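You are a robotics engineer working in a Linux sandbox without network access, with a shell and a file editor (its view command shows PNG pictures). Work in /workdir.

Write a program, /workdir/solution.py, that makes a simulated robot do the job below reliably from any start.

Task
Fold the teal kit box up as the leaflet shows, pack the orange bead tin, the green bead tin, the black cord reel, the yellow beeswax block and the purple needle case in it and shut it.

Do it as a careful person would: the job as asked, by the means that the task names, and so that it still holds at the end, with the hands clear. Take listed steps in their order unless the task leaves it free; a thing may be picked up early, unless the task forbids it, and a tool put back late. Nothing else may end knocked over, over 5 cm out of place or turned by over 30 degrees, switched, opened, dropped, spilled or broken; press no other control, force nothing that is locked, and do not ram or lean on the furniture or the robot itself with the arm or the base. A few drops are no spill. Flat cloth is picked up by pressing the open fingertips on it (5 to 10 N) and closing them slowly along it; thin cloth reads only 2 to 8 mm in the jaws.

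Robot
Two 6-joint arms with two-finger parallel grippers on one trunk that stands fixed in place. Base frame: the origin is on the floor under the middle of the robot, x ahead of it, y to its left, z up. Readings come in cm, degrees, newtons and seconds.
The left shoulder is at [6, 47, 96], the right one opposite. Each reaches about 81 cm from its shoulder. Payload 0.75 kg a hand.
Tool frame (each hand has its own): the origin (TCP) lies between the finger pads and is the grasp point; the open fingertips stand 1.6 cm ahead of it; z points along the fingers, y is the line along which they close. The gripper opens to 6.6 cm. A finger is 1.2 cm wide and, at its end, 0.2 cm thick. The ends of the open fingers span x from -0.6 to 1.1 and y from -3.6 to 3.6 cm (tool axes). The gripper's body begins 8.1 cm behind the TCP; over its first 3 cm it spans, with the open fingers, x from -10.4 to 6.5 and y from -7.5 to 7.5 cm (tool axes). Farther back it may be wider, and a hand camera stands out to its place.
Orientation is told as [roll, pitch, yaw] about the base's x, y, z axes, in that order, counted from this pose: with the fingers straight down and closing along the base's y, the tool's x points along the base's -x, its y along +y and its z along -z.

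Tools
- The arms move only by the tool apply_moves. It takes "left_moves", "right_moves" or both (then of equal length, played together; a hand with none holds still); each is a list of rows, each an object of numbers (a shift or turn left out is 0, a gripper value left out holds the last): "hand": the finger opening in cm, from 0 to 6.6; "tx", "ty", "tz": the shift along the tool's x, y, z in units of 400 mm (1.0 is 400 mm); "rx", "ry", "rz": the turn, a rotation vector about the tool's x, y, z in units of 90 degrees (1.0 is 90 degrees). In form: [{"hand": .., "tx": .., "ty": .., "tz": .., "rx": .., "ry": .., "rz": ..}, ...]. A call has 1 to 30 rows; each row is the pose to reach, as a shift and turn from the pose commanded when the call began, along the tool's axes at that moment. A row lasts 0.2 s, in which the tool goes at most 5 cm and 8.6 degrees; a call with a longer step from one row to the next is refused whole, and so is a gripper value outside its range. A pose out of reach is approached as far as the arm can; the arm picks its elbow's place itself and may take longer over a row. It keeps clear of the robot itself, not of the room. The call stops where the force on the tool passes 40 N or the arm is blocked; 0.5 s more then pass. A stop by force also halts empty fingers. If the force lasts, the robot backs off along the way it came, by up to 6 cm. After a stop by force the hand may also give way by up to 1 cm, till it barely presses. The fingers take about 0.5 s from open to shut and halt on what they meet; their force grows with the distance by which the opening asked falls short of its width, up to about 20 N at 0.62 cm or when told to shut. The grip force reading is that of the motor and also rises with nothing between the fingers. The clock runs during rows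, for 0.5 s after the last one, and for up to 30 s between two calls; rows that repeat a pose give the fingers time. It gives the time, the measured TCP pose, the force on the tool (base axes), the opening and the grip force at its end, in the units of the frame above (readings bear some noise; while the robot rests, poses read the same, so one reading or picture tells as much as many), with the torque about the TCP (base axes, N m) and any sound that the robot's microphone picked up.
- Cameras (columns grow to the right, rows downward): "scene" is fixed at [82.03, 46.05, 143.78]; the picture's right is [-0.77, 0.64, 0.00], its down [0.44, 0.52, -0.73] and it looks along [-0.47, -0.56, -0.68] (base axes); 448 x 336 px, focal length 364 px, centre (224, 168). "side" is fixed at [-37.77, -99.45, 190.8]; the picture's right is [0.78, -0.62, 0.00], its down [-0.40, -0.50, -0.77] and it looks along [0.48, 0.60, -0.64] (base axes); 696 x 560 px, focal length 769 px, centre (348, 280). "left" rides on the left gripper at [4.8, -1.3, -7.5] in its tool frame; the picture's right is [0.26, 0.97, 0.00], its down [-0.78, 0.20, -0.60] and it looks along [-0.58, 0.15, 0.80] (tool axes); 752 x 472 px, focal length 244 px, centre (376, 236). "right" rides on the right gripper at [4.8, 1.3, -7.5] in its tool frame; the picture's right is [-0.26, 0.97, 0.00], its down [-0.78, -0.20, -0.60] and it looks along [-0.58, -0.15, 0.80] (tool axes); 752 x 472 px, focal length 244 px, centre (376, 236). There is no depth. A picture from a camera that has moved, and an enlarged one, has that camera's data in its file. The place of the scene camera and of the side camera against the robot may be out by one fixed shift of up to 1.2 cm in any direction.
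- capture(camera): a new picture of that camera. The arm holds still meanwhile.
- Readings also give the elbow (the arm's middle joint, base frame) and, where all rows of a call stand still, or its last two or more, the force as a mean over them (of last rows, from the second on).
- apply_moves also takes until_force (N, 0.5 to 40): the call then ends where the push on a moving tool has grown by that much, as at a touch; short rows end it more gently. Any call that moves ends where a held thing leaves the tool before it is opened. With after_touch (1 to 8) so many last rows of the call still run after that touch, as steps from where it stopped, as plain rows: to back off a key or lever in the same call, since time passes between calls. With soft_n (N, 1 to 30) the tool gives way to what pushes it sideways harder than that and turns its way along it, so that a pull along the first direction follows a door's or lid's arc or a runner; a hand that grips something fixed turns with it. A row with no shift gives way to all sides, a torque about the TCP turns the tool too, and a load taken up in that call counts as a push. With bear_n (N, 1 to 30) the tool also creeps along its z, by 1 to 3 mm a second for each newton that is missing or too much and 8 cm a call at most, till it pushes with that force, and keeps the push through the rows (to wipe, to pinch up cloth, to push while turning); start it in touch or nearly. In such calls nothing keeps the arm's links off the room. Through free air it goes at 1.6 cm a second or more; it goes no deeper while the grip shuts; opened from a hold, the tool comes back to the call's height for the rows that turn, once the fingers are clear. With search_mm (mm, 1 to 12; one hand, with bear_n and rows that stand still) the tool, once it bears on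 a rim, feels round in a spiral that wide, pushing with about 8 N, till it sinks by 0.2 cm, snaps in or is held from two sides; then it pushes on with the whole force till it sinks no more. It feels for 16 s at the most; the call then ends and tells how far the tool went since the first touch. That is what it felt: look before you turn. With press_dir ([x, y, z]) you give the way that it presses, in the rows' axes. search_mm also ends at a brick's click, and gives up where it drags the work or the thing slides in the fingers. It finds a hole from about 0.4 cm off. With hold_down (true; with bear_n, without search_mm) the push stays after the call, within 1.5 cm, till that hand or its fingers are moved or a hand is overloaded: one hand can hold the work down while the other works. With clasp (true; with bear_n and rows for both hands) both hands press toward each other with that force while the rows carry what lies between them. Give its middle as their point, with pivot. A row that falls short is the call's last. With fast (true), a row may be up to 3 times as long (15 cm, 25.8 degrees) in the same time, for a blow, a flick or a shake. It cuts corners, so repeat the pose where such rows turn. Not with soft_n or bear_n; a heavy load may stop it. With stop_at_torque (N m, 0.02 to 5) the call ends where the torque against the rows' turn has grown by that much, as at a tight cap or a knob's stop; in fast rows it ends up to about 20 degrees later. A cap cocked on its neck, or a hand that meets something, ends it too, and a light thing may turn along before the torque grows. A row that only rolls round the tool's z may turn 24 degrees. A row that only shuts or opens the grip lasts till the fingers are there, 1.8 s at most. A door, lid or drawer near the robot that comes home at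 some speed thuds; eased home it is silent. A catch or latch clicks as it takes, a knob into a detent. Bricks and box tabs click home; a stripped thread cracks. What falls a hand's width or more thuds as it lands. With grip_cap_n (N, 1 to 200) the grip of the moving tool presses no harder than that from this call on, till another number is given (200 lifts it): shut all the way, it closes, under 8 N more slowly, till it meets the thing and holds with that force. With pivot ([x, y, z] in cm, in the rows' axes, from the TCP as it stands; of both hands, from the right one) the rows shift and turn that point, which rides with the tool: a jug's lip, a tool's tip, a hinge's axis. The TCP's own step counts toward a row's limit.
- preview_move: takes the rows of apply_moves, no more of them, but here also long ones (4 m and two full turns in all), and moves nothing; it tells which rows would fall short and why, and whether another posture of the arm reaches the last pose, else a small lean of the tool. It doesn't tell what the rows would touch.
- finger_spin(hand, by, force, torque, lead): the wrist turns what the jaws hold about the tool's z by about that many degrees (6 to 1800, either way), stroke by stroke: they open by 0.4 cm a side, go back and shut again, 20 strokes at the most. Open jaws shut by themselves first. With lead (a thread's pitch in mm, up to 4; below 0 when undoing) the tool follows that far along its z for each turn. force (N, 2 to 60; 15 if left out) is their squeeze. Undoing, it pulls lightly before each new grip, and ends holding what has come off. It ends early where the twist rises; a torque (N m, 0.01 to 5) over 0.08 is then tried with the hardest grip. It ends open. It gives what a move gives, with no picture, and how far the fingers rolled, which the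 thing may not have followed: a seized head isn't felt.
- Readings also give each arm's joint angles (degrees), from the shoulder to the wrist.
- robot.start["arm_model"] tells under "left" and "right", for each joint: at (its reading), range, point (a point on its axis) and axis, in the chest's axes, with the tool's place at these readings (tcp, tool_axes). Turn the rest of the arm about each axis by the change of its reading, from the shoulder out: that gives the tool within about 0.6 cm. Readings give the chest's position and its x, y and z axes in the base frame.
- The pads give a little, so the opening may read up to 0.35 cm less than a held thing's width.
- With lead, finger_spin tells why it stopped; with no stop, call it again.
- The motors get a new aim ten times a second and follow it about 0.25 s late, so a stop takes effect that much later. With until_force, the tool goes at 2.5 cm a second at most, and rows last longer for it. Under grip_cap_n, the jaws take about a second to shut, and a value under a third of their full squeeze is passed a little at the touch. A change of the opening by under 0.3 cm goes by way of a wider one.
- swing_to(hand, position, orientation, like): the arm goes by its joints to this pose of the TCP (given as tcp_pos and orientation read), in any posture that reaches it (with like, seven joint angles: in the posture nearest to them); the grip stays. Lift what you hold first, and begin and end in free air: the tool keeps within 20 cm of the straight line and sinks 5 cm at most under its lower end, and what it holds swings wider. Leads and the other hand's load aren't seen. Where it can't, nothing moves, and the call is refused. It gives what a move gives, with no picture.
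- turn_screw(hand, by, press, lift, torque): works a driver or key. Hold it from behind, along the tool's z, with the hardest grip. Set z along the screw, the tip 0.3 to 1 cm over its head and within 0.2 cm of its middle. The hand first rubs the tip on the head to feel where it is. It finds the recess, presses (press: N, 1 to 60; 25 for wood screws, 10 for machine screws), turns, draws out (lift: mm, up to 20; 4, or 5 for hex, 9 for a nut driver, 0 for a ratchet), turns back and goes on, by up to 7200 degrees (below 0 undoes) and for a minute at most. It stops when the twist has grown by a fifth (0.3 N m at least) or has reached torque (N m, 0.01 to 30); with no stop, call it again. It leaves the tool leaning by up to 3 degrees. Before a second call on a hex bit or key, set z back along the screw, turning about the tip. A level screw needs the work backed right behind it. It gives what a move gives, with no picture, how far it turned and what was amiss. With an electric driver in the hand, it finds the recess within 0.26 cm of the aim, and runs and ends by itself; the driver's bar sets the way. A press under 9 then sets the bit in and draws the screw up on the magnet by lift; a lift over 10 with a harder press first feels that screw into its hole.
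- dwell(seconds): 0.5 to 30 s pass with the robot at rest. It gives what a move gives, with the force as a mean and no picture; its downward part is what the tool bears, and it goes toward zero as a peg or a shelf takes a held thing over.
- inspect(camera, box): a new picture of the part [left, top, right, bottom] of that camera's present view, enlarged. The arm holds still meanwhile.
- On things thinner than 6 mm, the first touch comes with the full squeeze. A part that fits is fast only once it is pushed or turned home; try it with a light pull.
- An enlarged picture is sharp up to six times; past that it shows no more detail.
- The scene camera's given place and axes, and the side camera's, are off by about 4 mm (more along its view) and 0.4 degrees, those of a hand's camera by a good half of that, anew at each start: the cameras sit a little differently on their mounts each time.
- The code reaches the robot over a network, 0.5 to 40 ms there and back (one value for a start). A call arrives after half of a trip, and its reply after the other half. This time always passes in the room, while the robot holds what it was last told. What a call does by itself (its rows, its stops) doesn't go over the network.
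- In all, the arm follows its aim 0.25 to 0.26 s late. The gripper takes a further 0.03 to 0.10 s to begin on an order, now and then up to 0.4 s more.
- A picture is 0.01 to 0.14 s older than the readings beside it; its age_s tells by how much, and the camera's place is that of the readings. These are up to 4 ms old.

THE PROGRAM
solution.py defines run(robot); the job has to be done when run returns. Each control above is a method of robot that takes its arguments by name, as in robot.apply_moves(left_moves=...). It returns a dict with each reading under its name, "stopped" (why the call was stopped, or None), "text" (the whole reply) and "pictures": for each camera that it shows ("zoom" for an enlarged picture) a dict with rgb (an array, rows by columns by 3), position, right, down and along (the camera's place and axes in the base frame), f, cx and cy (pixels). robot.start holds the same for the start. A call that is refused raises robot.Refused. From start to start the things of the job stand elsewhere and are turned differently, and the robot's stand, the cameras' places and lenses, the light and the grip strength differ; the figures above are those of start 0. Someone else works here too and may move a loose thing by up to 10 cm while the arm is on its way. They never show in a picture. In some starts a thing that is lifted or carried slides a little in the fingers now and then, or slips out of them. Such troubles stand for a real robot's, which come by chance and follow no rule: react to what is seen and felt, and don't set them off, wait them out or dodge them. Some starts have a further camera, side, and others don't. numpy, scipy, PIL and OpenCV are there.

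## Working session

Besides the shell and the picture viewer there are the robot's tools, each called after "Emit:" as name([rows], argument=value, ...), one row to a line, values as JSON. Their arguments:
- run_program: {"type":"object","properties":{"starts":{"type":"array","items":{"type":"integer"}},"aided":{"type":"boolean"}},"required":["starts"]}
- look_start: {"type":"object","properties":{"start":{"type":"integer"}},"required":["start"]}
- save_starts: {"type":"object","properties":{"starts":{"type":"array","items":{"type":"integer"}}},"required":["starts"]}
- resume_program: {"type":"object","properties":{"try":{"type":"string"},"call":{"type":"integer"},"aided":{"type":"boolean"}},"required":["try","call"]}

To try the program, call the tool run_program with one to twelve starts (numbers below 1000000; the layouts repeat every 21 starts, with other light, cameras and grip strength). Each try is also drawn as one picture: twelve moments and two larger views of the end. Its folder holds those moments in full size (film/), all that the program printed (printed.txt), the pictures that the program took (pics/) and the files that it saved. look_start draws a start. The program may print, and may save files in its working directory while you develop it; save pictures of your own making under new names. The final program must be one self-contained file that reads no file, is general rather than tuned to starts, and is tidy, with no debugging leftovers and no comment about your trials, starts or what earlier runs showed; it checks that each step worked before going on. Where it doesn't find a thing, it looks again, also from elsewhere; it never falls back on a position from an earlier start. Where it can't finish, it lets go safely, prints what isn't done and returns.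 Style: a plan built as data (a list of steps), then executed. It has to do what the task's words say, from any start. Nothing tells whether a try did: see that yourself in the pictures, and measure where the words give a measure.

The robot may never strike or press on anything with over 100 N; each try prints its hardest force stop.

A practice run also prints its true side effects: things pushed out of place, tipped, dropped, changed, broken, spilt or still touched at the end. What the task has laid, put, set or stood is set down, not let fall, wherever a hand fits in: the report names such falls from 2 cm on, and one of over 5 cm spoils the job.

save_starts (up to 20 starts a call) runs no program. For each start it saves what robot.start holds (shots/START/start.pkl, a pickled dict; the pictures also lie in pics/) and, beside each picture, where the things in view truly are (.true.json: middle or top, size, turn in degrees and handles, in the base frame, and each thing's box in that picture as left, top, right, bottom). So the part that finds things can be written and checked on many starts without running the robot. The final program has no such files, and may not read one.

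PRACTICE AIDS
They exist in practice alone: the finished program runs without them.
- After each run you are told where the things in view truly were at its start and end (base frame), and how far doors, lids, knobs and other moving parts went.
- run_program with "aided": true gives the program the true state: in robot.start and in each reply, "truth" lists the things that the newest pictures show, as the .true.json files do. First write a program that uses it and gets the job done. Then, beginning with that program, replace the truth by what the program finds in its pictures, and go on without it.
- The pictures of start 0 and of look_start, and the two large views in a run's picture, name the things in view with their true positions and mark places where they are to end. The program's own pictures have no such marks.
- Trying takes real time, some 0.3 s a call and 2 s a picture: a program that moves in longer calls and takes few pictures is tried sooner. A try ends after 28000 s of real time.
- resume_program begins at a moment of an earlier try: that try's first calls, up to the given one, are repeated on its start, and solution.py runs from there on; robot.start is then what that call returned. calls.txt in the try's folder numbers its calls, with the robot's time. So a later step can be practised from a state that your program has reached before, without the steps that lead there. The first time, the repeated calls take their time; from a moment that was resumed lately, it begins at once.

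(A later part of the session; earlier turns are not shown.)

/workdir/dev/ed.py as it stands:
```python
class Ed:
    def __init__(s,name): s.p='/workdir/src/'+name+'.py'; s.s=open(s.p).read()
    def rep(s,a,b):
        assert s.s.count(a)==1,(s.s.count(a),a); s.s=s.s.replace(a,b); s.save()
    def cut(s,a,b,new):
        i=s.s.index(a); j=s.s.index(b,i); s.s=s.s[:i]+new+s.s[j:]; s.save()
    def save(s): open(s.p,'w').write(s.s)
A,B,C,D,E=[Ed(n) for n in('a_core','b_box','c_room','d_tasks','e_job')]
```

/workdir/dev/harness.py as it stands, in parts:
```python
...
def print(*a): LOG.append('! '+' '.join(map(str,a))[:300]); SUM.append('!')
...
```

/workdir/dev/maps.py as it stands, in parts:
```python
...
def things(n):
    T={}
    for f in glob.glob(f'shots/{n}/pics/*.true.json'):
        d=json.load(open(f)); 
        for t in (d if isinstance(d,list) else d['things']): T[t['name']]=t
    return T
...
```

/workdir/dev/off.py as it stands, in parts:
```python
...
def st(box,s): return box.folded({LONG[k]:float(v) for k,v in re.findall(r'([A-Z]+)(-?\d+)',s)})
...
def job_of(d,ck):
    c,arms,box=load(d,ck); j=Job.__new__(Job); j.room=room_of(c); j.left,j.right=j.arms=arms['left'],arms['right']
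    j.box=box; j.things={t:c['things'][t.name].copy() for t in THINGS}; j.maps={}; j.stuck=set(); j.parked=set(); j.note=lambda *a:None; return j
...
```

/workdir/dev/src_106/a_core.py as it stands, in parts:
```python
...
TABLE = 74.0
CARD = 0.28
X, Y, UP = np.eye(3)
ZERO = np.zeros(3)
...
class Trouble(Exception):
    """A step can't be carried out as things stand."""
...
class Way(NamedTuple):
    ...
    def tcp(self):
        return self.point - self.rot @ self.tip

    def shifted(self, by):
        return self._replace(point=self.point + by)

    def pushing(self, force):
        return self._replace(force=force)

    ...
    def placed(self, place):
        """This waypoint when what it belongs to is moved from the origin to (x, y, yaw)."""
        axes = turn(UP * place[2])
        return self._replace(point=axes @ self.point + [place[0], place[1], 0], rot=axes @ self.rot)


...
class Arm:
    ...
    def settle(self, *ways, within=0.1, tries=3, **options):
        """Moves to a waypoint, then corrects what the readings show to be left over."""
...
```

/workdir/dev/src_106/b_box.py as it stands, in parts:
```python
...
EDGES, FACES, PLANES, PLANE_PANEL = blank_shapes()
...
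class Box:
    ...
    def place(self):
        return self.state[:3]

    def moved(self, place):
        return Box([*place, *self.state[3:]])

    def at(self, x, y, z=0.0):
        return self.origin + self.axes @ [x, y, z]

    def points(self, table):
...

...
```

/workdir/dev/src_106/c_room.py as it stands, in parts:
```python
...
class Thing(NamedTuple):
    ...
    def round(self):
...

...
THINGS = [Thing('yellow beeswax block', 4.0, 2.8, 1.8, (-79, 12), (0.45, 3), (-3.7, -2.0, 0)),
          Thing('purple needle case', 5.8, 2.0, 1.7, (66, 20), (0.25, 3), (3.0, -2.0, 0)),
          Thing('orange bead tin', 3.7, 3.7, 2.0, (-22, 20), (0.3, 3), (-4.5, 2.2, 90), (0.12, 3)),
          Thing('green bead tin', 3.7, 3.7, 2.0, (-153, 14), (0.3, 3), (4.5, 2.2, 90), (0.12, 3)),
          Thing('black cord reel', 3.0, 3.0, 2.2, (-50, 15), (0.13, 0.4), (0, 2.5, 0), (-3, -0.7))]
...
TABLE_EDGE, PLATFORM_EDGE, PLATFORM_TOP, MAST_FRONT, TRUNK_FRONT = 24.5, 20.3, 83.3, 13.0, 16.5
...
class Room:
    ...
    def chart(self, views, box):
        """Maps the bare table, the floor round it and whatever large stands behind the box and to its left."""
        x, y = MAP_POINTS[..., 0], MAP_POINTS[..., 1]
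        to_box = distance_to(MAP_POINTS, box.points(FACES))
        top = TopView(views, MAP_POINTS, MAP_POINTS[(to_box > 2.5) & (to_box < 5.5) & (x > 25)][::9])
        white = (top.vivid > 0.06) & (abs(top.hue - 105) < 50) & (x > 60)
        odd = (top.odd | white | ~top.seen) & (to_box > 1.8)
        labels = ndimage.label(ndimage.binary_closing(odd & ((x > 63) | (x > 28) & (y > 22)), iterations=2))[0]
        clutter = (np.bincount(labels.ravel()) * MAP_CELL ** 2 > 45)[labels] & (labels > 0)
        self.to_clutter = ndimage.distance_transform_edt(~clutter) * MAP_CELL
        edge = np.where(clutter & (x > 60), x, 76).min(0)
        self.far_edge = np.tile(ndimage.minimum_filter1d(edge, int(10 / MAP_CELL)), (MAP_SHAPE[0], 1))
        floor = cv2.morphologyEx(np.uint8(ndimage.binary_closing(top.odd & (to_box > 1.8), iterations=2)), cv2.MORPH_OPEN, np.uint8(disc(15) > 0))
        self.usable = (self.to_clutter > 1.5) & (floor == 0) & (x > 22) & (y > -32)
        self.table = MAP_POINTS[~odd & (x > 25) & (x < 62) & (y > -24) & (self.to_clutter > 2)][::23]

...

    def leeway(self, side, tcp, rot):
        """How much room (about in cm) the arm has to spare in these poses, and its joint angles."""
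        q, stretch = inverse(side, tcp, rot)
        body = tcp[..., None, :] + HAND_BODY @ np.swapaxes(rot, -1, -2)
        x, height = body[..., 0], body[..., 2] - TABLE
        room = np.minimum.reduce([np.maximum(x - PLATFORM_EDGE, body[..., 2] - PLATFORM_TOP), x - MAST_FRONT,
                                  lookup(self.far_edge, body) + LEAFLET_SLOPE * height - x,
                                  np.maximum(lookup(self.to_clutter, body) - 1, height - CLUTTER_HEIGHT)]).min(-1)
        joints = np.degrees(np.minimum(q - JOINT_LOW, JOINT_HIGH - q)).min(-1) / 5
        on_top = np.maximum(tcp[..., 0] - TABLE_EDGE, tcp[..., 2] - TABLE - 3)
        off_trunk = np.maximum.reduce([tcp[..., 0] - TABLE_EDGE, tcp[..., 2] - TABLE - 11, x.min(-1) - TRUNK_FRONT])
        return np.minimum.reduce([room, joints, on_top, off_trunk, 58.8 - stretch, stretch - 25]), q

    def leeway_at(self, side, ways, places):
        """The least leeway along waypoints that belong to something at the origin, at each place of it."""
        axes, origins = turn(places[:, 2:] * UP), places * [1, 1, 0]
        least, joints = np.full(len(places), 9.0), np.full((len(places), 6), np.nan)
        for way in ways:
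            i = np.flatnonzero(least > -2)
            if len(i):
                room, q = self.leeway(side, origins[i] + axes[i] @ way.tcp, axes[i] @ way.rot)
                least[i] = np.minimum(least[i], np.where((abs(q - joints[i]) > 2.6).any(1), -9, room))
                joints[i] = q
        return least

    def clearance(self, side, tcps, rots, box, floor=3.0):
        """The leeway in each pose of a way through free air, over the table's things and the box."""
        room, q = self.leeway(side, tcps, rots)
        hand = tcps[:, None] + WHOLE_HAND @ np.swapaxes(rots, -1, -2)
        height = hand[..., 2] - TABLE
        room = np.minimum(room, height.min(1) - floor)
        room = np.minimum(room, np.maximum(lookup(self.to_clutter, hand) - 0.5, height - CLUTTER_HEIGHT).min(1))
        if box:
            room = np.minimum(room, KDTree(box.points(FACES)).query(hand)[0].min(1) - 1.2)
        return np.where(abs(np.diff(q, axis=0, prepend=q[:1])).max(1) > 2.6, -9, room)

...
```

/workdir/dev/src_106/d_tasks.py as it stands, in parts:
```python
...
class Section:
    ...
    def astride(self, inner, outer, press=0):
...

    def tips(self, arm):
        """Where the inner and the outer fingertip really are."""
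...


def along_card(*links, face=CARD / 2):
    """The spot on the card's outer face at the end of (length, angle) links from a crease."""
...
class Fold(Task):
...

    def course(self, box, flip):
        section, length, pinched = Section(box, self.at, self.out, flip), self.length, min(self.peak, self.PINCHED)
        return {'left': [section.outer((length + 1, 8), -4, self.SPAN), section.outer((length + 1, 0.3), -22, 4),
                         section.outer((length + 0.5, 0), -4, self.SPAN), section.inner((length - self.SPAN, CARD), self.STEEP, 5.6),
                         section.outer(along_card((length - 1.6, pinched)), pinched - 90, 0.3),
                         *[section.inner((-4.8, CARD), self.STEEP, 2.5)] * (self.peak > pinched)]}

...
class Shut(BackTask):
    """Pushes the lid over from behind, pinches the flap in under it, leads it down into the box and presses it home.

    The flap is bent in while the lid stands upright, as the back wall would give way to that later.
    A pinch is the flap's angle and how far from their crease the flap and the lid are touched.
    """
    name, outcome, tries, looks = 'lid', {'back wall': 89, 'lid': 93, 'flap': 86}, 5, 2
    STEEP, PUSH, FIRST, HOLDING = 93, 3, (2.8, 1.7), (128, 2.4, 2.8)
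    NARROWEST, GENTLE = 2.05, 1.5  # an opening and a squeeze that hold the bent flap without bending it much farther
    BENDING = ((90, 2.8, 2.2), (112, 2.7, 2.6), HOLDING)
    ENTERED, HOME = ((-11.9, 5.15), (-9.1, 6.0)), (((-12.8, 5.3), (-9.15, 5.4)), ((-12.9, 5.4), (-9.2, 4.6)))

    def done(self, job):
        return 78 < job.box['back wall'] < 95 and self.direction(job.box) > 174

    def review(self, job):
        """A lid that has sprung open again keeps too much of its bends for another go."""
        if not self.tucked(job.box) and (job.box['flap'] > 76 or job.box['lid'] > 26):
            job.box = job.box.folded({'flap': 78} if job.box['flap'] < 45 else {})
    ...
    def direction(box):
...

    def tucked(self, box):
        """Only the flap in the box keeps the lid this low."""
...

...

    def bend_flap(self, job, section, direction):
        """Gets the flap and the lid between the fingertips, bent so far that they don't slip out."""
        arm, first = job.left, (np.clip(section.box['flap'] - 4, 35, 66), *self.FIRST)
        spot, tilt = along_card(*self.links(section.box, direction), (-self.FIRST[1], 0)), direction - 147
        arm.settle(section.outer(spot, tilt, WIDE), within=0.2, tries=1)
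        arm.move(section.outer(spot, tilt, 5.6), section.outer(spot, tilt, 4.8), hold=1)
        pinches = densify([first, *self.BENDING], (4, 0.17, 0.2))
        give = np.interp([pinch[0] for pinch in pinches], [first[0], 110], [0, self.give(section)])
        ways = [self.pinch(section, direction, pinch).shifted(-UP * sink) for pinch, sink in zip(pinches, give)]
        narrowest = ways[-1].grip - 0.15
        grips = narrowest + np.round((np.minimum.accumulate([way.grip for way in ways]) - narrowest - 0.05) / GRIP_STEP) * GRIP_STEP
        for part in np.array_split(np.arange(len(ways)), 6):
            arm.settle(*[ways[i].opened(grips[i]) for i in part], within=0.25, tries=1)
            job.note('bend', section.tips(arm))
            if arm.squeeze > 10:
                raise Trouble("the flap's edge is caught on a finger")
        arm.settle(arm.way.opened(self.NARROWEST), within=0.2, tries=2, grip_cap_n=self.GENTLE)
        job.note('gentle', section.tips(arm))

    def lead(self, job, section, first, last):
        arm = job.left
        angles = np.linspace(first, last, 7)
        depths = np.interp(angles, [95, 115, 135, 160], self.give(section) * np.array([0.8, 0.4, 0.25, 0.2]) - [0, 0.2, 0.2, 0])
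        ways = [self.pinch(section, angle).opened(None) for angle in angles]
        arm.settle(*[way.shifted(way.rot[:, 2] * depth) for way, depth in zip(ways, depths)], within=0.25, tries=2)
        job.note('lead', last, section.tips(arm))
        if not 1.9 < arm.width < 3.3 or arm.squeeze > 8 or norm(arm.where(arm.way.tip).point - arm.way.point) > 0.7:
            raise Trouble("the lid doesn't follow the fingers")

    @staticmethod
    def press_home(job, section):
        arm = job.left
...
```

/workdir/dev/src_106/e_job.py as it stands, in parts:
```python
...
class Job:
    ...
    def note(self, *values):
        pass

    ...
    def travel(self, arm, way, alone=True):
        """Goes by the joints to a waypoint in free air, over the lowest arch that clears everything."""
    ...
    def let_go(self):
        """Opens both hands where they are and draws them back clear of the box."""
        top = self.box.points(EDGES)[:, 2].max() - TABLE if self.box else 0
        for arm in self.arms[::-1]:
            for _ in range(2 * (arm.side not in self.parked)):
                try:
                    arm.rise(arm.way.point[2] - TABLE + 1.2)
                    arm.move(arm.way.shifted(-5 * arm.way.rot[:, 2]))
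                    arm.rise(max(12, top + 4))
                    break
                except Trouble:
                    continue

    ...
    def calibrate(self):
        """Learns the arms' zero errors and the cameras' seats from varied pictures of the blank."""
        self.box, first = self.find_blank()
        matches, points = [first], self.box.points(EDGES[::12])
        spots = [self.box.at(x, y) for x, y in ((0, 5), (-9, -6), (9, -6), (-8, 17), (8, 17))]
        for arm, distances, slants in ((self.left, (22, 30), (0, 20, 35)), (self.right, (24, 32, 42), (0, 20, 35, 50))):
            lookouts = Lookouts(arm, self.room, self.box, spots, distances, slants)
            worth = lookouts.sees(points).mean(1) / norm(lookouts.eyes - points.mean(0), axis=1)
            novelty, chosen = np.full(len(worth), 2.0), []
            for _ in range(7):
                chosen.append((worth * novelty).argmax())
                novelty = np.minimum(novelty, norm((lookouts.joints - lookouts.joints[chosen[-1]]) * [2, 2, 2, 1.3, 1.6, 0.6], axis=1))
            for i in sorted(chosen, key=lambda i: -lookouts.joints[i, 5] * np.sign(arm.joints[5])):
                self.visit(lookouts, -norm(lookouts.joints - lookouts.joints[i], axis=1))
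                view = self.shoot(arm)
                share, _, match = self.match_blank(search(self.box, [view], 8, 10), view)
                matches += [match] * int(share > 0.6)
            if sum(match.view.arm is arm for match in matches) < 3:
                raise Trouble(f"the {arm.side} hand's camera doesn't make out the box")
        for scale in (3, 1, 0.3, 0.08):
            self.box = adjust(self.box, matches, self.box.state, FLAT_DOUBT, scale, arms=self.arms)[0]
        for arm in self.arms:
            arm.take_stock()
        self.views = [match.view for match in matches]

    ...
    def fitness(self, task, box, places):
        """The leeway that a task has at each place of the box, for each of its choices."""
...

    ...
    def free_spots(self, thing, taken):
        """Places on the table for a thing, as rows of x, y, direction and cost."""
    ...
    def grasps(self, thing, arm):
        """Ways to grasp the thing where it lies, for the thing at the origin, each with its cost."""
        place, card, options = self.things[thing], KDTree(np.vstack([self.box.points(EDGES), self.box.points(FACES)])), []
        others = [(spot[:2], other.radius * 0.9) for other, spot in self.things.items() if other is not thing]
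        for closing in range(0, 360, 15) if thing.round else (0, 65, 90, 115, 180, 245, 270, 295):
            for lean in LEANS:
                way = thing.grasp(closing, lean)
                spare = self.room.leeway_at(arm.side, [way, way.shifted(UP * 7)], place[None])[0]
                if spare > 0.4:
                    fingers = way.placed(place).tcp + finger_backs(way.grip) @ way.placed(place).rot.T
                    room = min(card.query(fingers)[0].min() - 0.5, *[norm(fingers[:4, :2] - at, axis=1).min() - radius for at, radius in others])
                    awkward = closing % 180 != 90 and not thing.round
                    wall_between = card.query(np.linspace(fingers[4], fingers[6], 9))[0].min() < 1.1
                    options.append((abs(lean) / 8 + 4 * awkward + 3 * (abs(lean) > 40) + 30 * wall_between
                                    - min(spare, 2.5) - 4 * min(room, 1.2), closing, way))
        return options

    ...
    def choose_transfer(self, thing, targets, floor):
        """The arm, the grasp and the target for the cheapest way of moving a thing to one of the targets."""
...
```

View /workdir/pics/m.png

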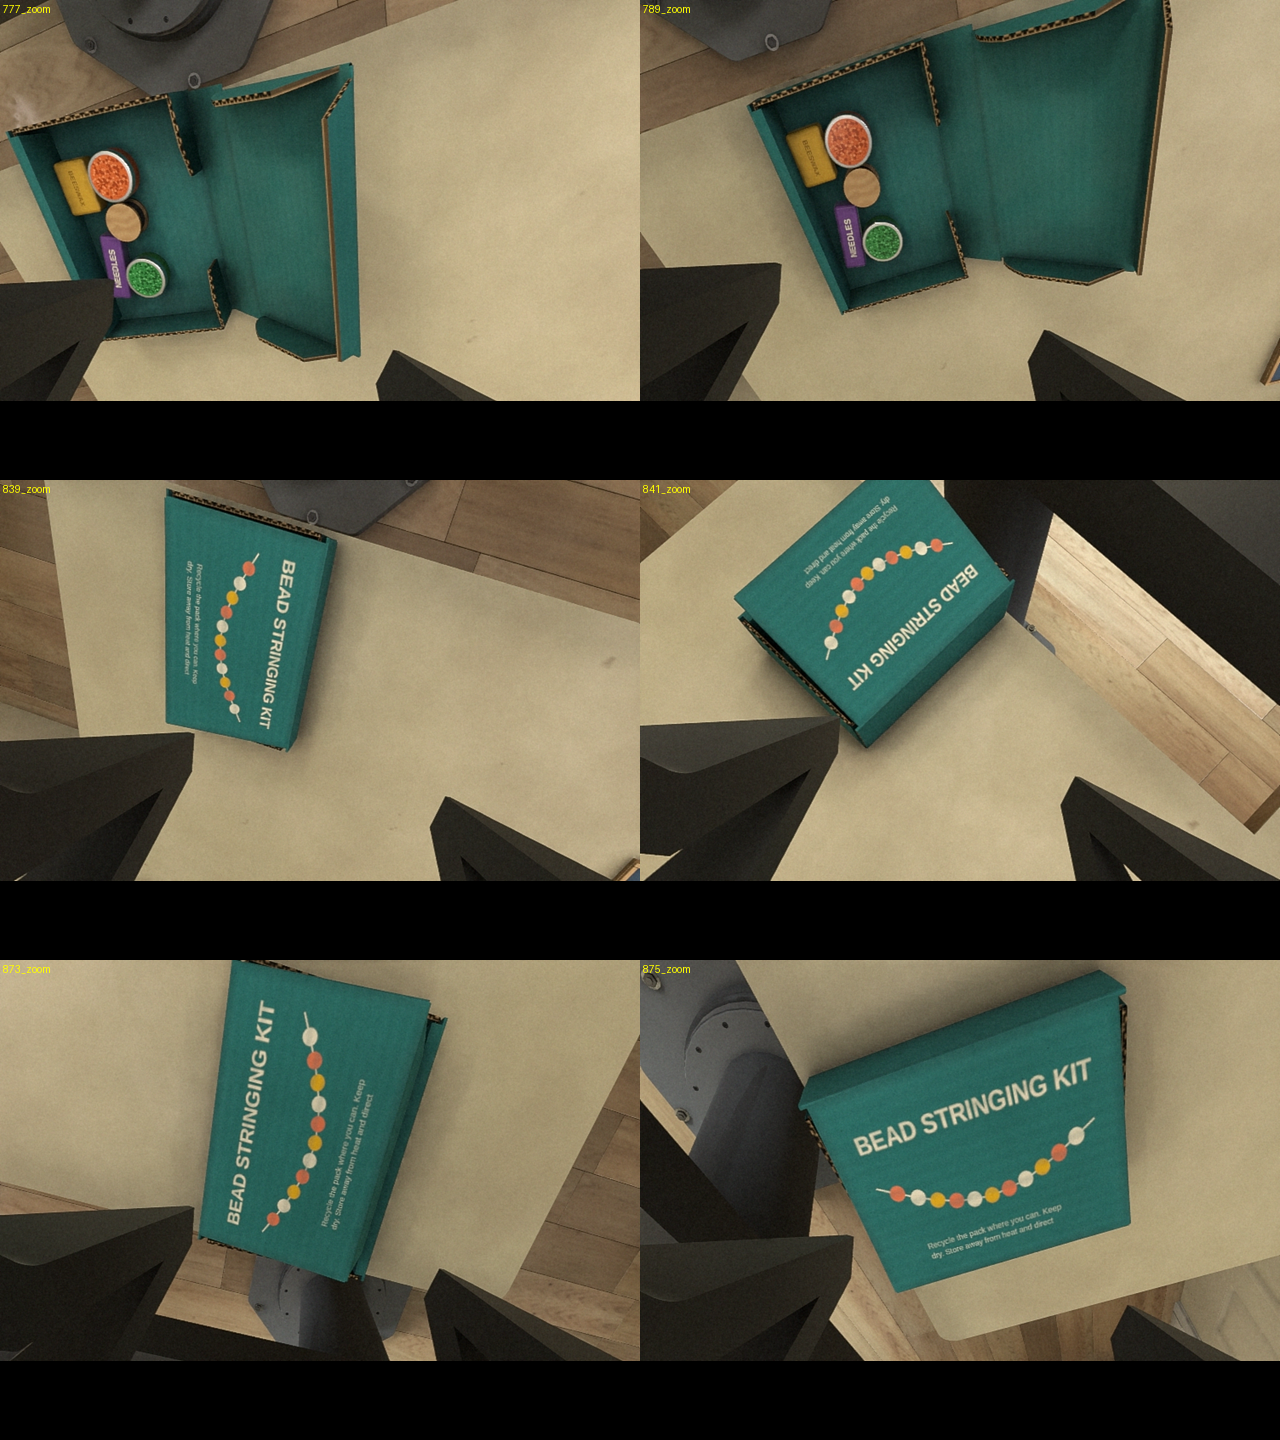

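```bash
cd /workdir; cat > /tmp/e.py <<'EOF'
from ed import *
C.rep('''    def leeway(self, side, tcp, rot):
        """How much room (about in cm) the arm has to spare in these poses, and its joint angles."""''','''    def leeway(self, side, tcp, rot, nearest=TABLE_EDGE):
        """How much room (about in cm) the arm has to spare in these poses, and its joint angles.

        The fingers may come down on the table no nearer to the robot than `nearest`.
        """''')
C.rep("on_top = np.maximum(tcp[..., 0] - TABLE_EDGE, tcp[..., 2] - TABLE - 3)","on_top = np.maximum(tcp[..., 0] - nearest, tcp[..., 2] - TABLE - 3)")
C.rep("def leeway_at(self, side, ways, places):","def leeway_at(self, side, ways, places, nearest=TABLE_EDGE):")
C.rep("room, q = self.leeway(side, origins[i] + axes[i] @ way.tcp, axes[i] @ way.rot)","room, q = self.leeway(side, origins[i] + axes[i] @ way.tcp, axes[i] @ way.rot, nearest)")
C.rep("        room, q = self.leeway(side, tcps, rots)\n","        room, q = self.leeway(side, tcps, rots, TRUNK_FRONT)\n")
C.rep("(floor == 0) & (x > 22) & (y > -32)","(floor == 0) & (x > 21) & (y > -32)")
E.rep("[way, way.shifted(UP * 7)], place[None])[0]","[way, way.shifted(UP * 7)], place[None], TRUNK_FRONT)[0]")
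E.rep('''        """Opens both hands where they are and draws them back clear of the box."""''','''        """Opens both hands where they are and draws them back clear of the box, the steadying one last."""''')
E.rep("for arm in self.arms[::-1]:","for arm in self.arms:")
D.cut('''    def course(self, box, flip):
        if self.tucked(box):''','''    def bend_flap(''','''    def tucking(self, section):
        """Waypoints for a lid that stays ajar; a flap whose edge may stand on the front wall is pushed in first."""
        if self.direction(section.box) > 170:
            return [section.astride(*self.HOME[0]).shifted(UP * 3)]
        links = (4.35, section.box['back wall']), (11.8, section.box['lid'])
        crease, outer = along_card(*links), along_card(*links, (-2.6, 0))
        spots = [((crease[0] + shift, max(5.15, crease[1] - 2.4)), outer) for shift in (-3, -2, -1.2, -0.6, 0, 0.4)]
        return [section.astride(*each, press=2) for each in (*spots, self.ENTERING, self.ENTERED)]

    def course(self, box, flip):
        if not self.tucked(box):
            return super().course(box, flip)
        section = self.section(box, flip)
        ways = self.tucking(section)
        return {'left': [ways[0].shifted(UP * 4), *ways, section.astride(*self.HOME[-1])]}

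    def attempt(self, job, flip):
        if not self.tucked(job.box):
            return super().attempt(job, flip)
        section = self.section(job.box, flip)
        ways = self.tucking(section)
        job.travel(job.left, ways[0].shifted(UP * 4))
        job.left.settle(ways[0].shifted(UP).pushing(ZERO), within=0.2, tries=2)
        for way in ways:
            job.left.settle(way, within=0.3, tries=1, step=0.6)
            job.note('tuck', section.tips(job.left))
        self.press_home(job, section)
        return self.outcome

''')
D.rep("    ENTERED, HOME = ((-11.9, 5.15), (-9.1, 6.0)), (((-12.8, 5.3), (-9.15, 5.4)), ((-12.9, 5.4), (-9.2, 4.6)))",
"""    ENTERING, ENTERED = ((-10.9, 5.0), (-8.9, 6.4)), ((-11.9, 5.15), (-9.1, 6.0))
    HOME = ((-12.8, 5.3), (-9.15, 5.4)), ((-12.9, 5.4), (-9.2, 4.6))""")
D.rep('''            raise Trouble("the lid doesn't follow the fingers")
''','''            raise Trouble("the lid doesn't follow the fingers")
        if last > 150 and arm.load > 7.5:
            raise Trouble("the flap doesn't go into the box")
''')
EOF
PYTHONPATH=dev python3 /tmp/e.py
cat > /tmp/r.py <<'EOF'
exec(open('/workdir/dev/off.py').read())
j=job_of('runs/105_start68',716); j.box=j.box.moved((38.3,8.8,-18))
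for a in j.arms: a.joints=np.zeros(6)
for thing in (THINGS[2],THINGS[0]):
  for p in ((23,11.6),(21.5,11.6),(22,0),(22,-10),(22,25),(23,35),(23,50)):
    for t in THINGS: j.things[t]=np.array([*j.box.at(*t.slot[:2])[:2],-18.])
    j.things[thing]=np.array([*p,20.])
    x,y,angle=thing.slot
    slots = np.array([(*j.box.at(x, y)[:2], j.box.place[2] + angle + half, 0) for half in (0, 180)])
    c=j.choose_transfer(thing,slots,CARD)
    sp=j.free_spots(thing,j.box.points(FACES))
    c2=c or j.choose_transfer(thing,sp,0)
    print(thing.name,p,[len(j.grasps(thing,a)) for a in j.arms], bool(c), c2 and (c2[0].side,c2[1].placed(j.things[thing]).rot[:,2].round(2)))
j.box=st(j.box.moved((34.3,15.4,1)),'BW84 LID79 FL88'); s=Shut()
print(j.fitness(s,j.box,j.box.place[None]).ravel())
for w in s.tucking(s.section(j.box,1)): print((w.point-j.box.at(-3.5,6.4)).round(2),round(w.grip,2),np.degrees(np.arccos(-w.rot[2,2])).round())
EOF
python3 /tmp/r.py
```

```text
orange bead tin (23, 11.6) [29, 3] True ('left', array([-0.21, -0.02, -0.98]))
orange bead tin (21.5, 11.6) [19, 0] True ('left', array([-0.41, -0.04, -0.91]))
orange bead tin (22, 0) [16, 16] True ('left', array([-0.21, -0.02, -0.98]))
orange bead tin (22, -10) [2, 22] True ('right', array([-0.56,  0.1 , -0.82]))
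orange bead tin (22, 25) [22, 0] False ('left', array([-0.57, -0.05, -0.82]))
orange bead tin (23, 35) [21, 0] False ('left', array([-0.41, -0.04, -0.91]))
orange bead tin (23, 50) [2, 0] False None
yellow beeswax block (23, 11.6) [12, 0] True ('left', array([-0.38, -0.14, -0.91]))
yellow beeswax block (21.5, 11.6) [9, 0] False ('left', array([-0.54, -0.2 , -0.82]))
yellow beeswax block (22, 0) [11, 7] True ('left', array([-0.38, -0.14, -0.91]))
yellow beeswax block (22, -10) [0, 11] False ('right', array([-0.54, -0.2 , -0.82]))
yellow beeswax block (22, 25) [11, 0] False ('left', array([-0.54, -0.2 , -0.82]))
yellow beeswax block (23, 35) [7, 0] False ('left', array([-0.38, -0.14, -0.91]))
yellow beeswax block (23, 50) [0, 0] False None
[3.42834715 3.42834715]
[  0.19 -11.04   6.47] 5.73 17.0
[  0.18 -10.54   6.47] 4.78 20.0
[  0.18 -10.14   6.47] 4.03 24.0
[ 0.17 -9.84  6.47] 3.49 28.0
[ 0.17 -9.54  6.47] 2.98 33.0
[ 0.16 -9.34  6.47] 2.65 38.0
[ 0.17 -9.9   5.7 ] 2.44 35.0
[  0.18 -10.5    5.58] 2.93 17.0
```

```bash
cd /workdir && ls && diff -r src dev/src_106 ; wc -l src/* solution.py
```

```text
__pycache__
dev
iw.sh
lg.sh
lid.sh
mk.py
mk.sh
pics
runs
sec.sh
shots
solution.py
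src
start0
diff -r src/c_room.py dev/src_106/c_room.py
161c161
<         self.usable = (self.to_clutter > 1.5) & (floor == 0) & (x > 21) & (y > -32)
---
>         self.usable = (self.to_clutter > 1.5) & (floor == 0) & (x > 22) & (y > -32)
168,172c168,169
<     def leeway(self, side, tcp, rot, nearest=TABLE_EDGE):
<         """How much room (about in cm) the arm has to spare in these poses, and its joint angles.
< 
<         The fingers may come down on the table no nearer to the robot than `nearest`.
<         """
---
>     def leeway(self, side, tcp, rot):
>         """How much room (about in cm) the arm has to spare in these poses, and its joint angles."""
180c177
<         on_top = np.maximum(tcp[..., 0] - nearest, tcp[..., 2] - TABLE - 3)
---
>         on_top = np.maximum(tcp[..., 0] - TABLE_EDGE, tcp[..., 2] - TABLE - 3)
184c181
<     def leeway_at(self, side, ways, places, nearest=TABLE_EDGE):
---
>     def leeway_at(self, side, ways, places):
191c188
<                 room, q = self.leeway(side, origins[i] + axes[i] @ way.tcp, axes[i] @ way.rot, nearest)
---
>                 room, q = self.leeway(side, origins[i] + axes[i] @ way.tcp, axes[i] @ way.rot)
198c195
<         room, q = self.leeway(side, tcps, rots, TRUNK_FRONT)
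---
>         room, q = self.leeway(side, tcps, rots)
diff -r src/d_tasks.py dev/src_106/d_tasks.py
578,579c578
<     ENTERING, ENTERED = ((-10.9, 5.0), (-8.9, 6.4)), ((-11.9, 5.15), (-9.1, 6.0))
<     HOME = ((-12.8, 5.3), (-9.15, 5.4)), ((-12.9, 5.4), (-9.2, 4.6))
---
>     ENTERED, HOME = ((-11.9, 5.15), (-9.1, 6.0)), (((-12.8, 5.3), (-9.15, 5.4)), ((-12.9, 5.4), (-9.2, 4.6)))
627,635d625
<     def tucking(self, section):
<         """Waypoints for a lid that stays ajar; a flap whose edge may stand on the front wall is pushed in first."""
<         if self.direction(section.box) > 170:
<             return [section.astride(*self.HOME[0]).shifted(UP * 3)]
<         links = (4.35, section.box['back wall']), (11.8, section.box['lid'])
<         crease, outer = along_card(*links), along_card(*links, (-2.6, 0))
<         spots = [((crease[0] + shift, max(5.15, crease[1] - 2.4)), outer) for shift in (-3, -2, -1.2, -0.6, 0, 0.4)]
<         return [section.astride(*each, press=2) for each in (*spots, self.ENTERING, self.ENTERED)]
< 
637,641c627,629
<         if not self.tucked(box):
<             return super().course(box, flip)
<         section = self.section(box, flip)
<         ways = self.tucking(section)
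<         return {'left': [ways[0].shifted(UP * 4), *ways, section.astride(*self.HOME[-1])]}
---
>         if self.tucked(box):
>             return {'left': [self.section(box, flip).astride(*self.HOME[-1]).shifted(UP * height) for height in (6, 0)]}
>         return super().course(box, flip)
647,652c635,636
<         ways = self.tucking(section)
<         job.travel(job.left, ways[0].shifted(UP * 4))
<         job.left.settle(ways[0].shifted(UP).pushing(ZERO), within=0.2, tries=2)
<         for way in ways:
<             job.left.settle(way, within=0.3, tries=1, step=0.6)
<             job.note('tuck', section.tips(job.left))
---
>         job.travel(job.left, section.astride(*self.HOME[0]).shifted(UP * 7))
>         job.left.move(section.astride(*self.HOME[0]).shifted(UP * 3))
684,685d667
<         if last > 150 and arm.load > 7.5:
<             raise Trouble("the flap doesn't go into the box")
diff -r src/e_job.py dev/src_106/e_job.py
95c95
<         """Opens both hands where they are and draws them back clear of the box, the steadying one last."""
---
>         """Opens both hands where they are and draws them back clear of the box."""
97c97
<         for arm in self.arms:
---
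>         for arm in self.arms[::-1]:
454c454
<                 spare = self.room.leeway_at(arm.side, [way, way.shifted(UP * 7)], place[None], TRUNK_FRONT)[0]
---
>                 spare = self.room.leeway_at(arm.side, [way, way.shifted(UP * 7)], place[None])[0]
   357 src/a_core.py
   341 src/b_box.py
   273 src/c_room.py
   770 src/d_tasks.py
   593 src/e_job.py
  2271 solution.py
  4605 total
```

```bash
cd /workdir && ./mk.py 13 2800 && python3 -c "import ast;ast.parse(open('solution.py').read())" && sed -n 570,770p src/d_tasks.py
```

```text
14:01 2420

    The flap is bent in while the lid stands upright, as the back wall would give way to that later.
    A pinch is the flap's angle and how far from their crease the flap and the lid are touched.
    """
    name, outcome, tries, looks = 'lid', {'back wall': 89, 'lid': 93, 'flap': 86}, 5, 2
    STEEP, PUSH, FIRST, HOLDING = 93, 3, (2.8, 1.7), (128, 2.4, 2.8)
    NARROWEST, GENTLE = 2.05, 1.5  # an opening and a squeeze that hold the bent flap without bending it much farther
    BENDING = ((90, 2.8, 2.2), (112, 2.7, 2.6), HOLDING)
    ENTERING, ENTERED = ((-10.9, 5.0), (-8.9, 6.4)), ((-11.9, 5.15), (-9.1, 6.0))
    HOME = ((-12.8, 5.3), (-9.15, 5.4)), ((-12.9, 5.4), (-9.2, 4.6))

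    def done(self, job):
        return 78 < job.box['back wall'] < 95 and self.direction(job.box) > 174

    def review(self, job):
        """A lid that has sprung open again keeps too much of its bends for another go."""
        if not self.tucked(job.box) and (job.box['flap'] > 76 or job.box['lid'] > 26):
            job.box = job.box.folded({'flap': 78} if job.box['flap'] < 45 else {})
            job.attempt([Straighten(), self])

    @staticmethod
    def direction(box):
        return box['back wall'] + box['lid']

    def tucked(self, box):
        """Only the flap in the box keeps the lid this low."""
        return self.direction(box) > 150

    @staticmethod
    def links(box, direction):
        """The back wall and the lid when the lid is pushed round to a direction."""
        wall, lid = box['back wall'], box['lid']
        wall = min(90, wall + (direction - wall - lid) * 1.15 / (1 + 0.7 * (18 + lid) / (18 + wall)))
        return (4.35, wall), (11.8, direction - wall)

    def pinch(self, section, direction, pinch=HOLDING):
        (flap, on_flap, on_lid), links = pinch, self.links(section.box, direction)
        outer = along_card(*links, (-on_lid, 0))
        line = outer - along_card(*links, (on_flap, flap))
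        return section.outer(outer, bearing(line), norm(line), self.PUSH)

    @staticmethod
    def give(section):
        """How far a lid whose crease has been bent before sinks under the bending of its flap."""
        return np.clip(0.04 * section.box['lid'], 0, 1.1)

    def behind(self, section, direction):
        """The outer fingertip is behind the lid, and the flap between the open fingers."""
        links = self.links(section.box, direction)
        spot = along_card(*links, (-2.6, 0)) if direction > 90 else along_card(*links) - (0, 2.6)
        return section.outer(spot, np.interp(direction, [70, self.STEEP, self.STEEP + 40], [0, -44, -4]), WIDE)

    def left_course(self, section):
        return [self.behind(section, 42).shifted(UP * 9), *[self.behind(section, angle) for angle in (42, 70, self.STEEP)],
                self.pinch(section, self.STEEP, (60, *self.FIRST)), *[self.pinch(section, angle) for angle in (self.STEEP, 144, 168)],
                section.astride(*self.HOME[-1])]

    def tucking(self, section):
        """Waypoints for a lid that stays ajar; a flap whose edge may stand on the front wall is pushed in first."""
        if self.direction(section.box) > 170:
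            return [section.astride(*self.HOME[0]).shifted(UP * 3)]
        links = (4.35, section.box['back wall']), (11.8, section.box['lid'])
        crease, outer = along_card(*links), along_card(*links, (-2.6, 0))
        spots = [((crease[0] + shift, max(5.15, crease[1] - 2.4)), outer) for shift in (-3, -2, -1.2, -0.6, 0, 0.4)]
        return [section.astride(*each, press=2) for each in (*spots, self.ENTERING, self.ENTERED)]

    def course(self, box, flip):
        if not self.tucked(box):
            return super().course(box, flip)
        section = self.section(box, flip)
        ways = self.tucking(section)
        return {'left': [ways[0].shifted(UP * 4), *ways, section.astride(*self.HOME[-1])]}

    def attempt(self, job, flip):
        if not self.tucked(job.box):
            return super().attempt(job, flip)
        section = self.section(job.box, flip)
        ways = self.tucking(section)
        job.travel(job.left, ways[0].shifted(UP * 4))
        job.left.settle(ways[0].shifted(UP).pushing(ZERO), within=0.2, tries=2)
        for way in ways:
            job.left.settle(way, within=0.3, tries=1, step=0.6)
            job.note('tuck', section.tips(job.left))
        self.press_home(job, section)
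        return self.outcome

    def bend_flap(self, job, section, direction):
        """Gets the flap and the lid between the fingertips, bent so far that they don't slip out."""
        arm, first = job.left, (np.clip(section.box['flap'] - 4, 35, 66), *self.FIRST)
        spot, tilt = along_card(*self.links(section.box, direction), (-self.FIRST[1], 0)), direction - 147
        arm.settle(section.outer(spot, tilt, WIDE), within=0.2, tries=1)
        arm.move(section.outer(spot, tilt, 5.6), section.outer(spot, tilt, 4.8), hold=1)
        pinches = densify([first, *self.BENDING], (4, 0.17, 0.2))
        give = np.interp([pinch[0] for pinch in pinches], [first[0], 110], [0, self.give(section)])
        ways = [self.pinch(section, direction, pinch).shifted(-UP * sink) for pinch, sink in zip(pinches, give)]
        narrowest = ways[-1].grip - 0.15
        grips = narrowest + np.round((np.minimum.accumulate([way.grip for way in ways]) - narrowest - 0.05) / GRIP_STEP) * GRIP_STEP
        for part in np.array_split(np.arange(len(ways)), 6):
            arm.settle(*[ways[i].opened(grips[i]) for i in part], within=0.25, tries=1)
            job.note('bend', section.tips(arm))
            if arm.squeeze > 10:
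                raise Trouble("the flap's edge is caught on a finger")
        arm.settle(arm.way.opened(self.NARROWEST), within=0.2, tries=2, grip_cap_n=self.GENTLE)
        job.note('gentle', section.tips(arm))

    def lead(self, job, section, first, last):
        arm = job.left
        angles = np.linspace(first, last, 7)
        depths = np.interp(angles, [95, 115, 135, 160], self.give(section) * np.array([0.8, 0.4, 0.25, 0.2]) - [0, 0.2, 0.2, 0])
        ways = [self.pinch(section, angle).opened(None) for angle in angles]
        arm.settle(*[way.shifted(way.rot[:, 2] * depth) for way, depth in zip(ways, depths)], within=0.25, tries=2)
        job.note('lead', last, section.tips(arm))
        if not 1.9 < arm.width < 3.3 or arm.squeeze > 8 or norm(arm.where(arm.way.tip).point - arm.way.point) > 0.7:
            raise Trouble("the lid doesn't follow the fingers")
        if last > 150 and arm.load > 7.5:
            raise Trouble("the flap doesn't go into the box")

    @staticmethod
    def press_home(job, section):
        arm = job.left
        for spots in Shut.HOME:
            arm.settle(section.astride(*spots, press=4), within=0.25, tries=1, step=1.2, grip_cap_n=200)
            job.note('home', section.tips(arm))
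        arm.move(arm.way.shifted(-UP * 0.4).pushing(-UP * 11), hold=2)
        arm.wait(8)
        job.note('pressed', section.tips(arm))
        arm.move(arm.way.shifted(UP * 1.5).pushing(ZERO), hold=1)
        arm.rise(18)

    def work(self, job, section):
        arm, first = job.left, self.direction(job.box)
        steep = max(self.STEEP, first + 8)
        start = self.behind(section, first).shifted(section.out * np.interp(first, [70, 95], [1.4, 0.6]))
        job.travel(arm, start.shifted(-10 * start.rot[:, 2]), alone=False)
        arm.move(start)
        arm.settle(*[self.behind(section, angle) for angle in np.linspace(first, steep, 16)], within=0.15, tries=2)
        job.note('over', section.tips(arm))
        self.bend_flap(job, section, steep)
        self.lead(job, section, steep, 126)
        self.lead(job, section, 126, 144)
        self.leave(job, 18)
        self.lead(job, section, 144, 158)
        self.lead(job, section, 158, 168)
        arm.settle(section.astride(*self.ENTERED, press=4), within=0.25, tries=1, step=1.2)
        job.note('home', section.tips(arm))
        self.press_home(job, section)


class Pack(Task):
    """Puts a thing in its slot, by way of a spot on the table if no hand reaches both."""
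    tries, patience = 8, 3

    def __init__(self, thing):
        self.thing, self.name = thing, thing.name

    def done(self, job):
        return job.inside(self.thing)

    def attempt(self, job, _):
        thing, (x, y, angle) = self.thing, self.thing.slot
        slots = np.array([(*job.box.at(x, y)[:2], job.box.place[2] + angle + half, 0) for half in (0, 180)])
        if job.transfer(thing, slots, CARD):
            return
        spots = job.free_spots(thing, job.box.points(FACES))
        onward = job.onward(thing, spots[:, :3], slots[:, :3])
        spots[:, 3] += (norm(spots[:, :2] - (33, job.box.place[1] - 4), axis=1) / 4 - 4 * np.clip(onward, -4, 2)
                        + 20 * (norm(spots[:, :2] - job.things[thing][:2], axis=1) < 2))
        if onward.max(initial=0) < 0.4 or norm(job.box.place[:2] - WORKPLACE) > 16:
            job.make_ready([Shut()])
        elif not job.transfer(thing, spots, 0):
            raise Trouble(f'no hand can take the {self.name}')

    def review(self, job):
        if self.thing not in job.spot({self.thing, *filter(job.inside, THINGS)}, job.views, 2.2):
            job.seek(self.thing)


def side_panel(side):
    sign = -1 if side == 'left' else 1
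    return Fold(f'{side} side', (8.65 * sign, 0), (sign, 0), 4.35, 152, 83)


def wing(side):
    sign = -1 if side == 'left' else 1
    return Fold(f'{side} wing', (8.2 * sign, 18), (sign, 0), 3.55, 159, 87)


def make_plan():
    """The leaflet's steps and the packing; within a step the order is free."""
    return [
        ('raise the sides', [side_panel(side) for side in SIDES]),
        ('turn the ears in', [Ear(side, 'front') for side in SIDES] + [Ear(side, 'back', 70) for side in SIDES]),
        ('crease the wall top', [WallTop()]),
        ('raise the front wall', [RaiseFront()]),
        ('roll the inner wall over', [RollOver()]),
        ('turn the wings and the flap in', [wing(side) for side in SIDES]
         + [Fold('flap', (0, 22.55), (0, 1), 3.6, 132, 60)] + [BackEar(side) for side in SIDES]),
        ('raise the back wall', [RaiseBack()]),
        ('pack the five things', [Pack(thing) for thing in THINGS]),
        ('shut the lid', [Shut()]),
    ]
```

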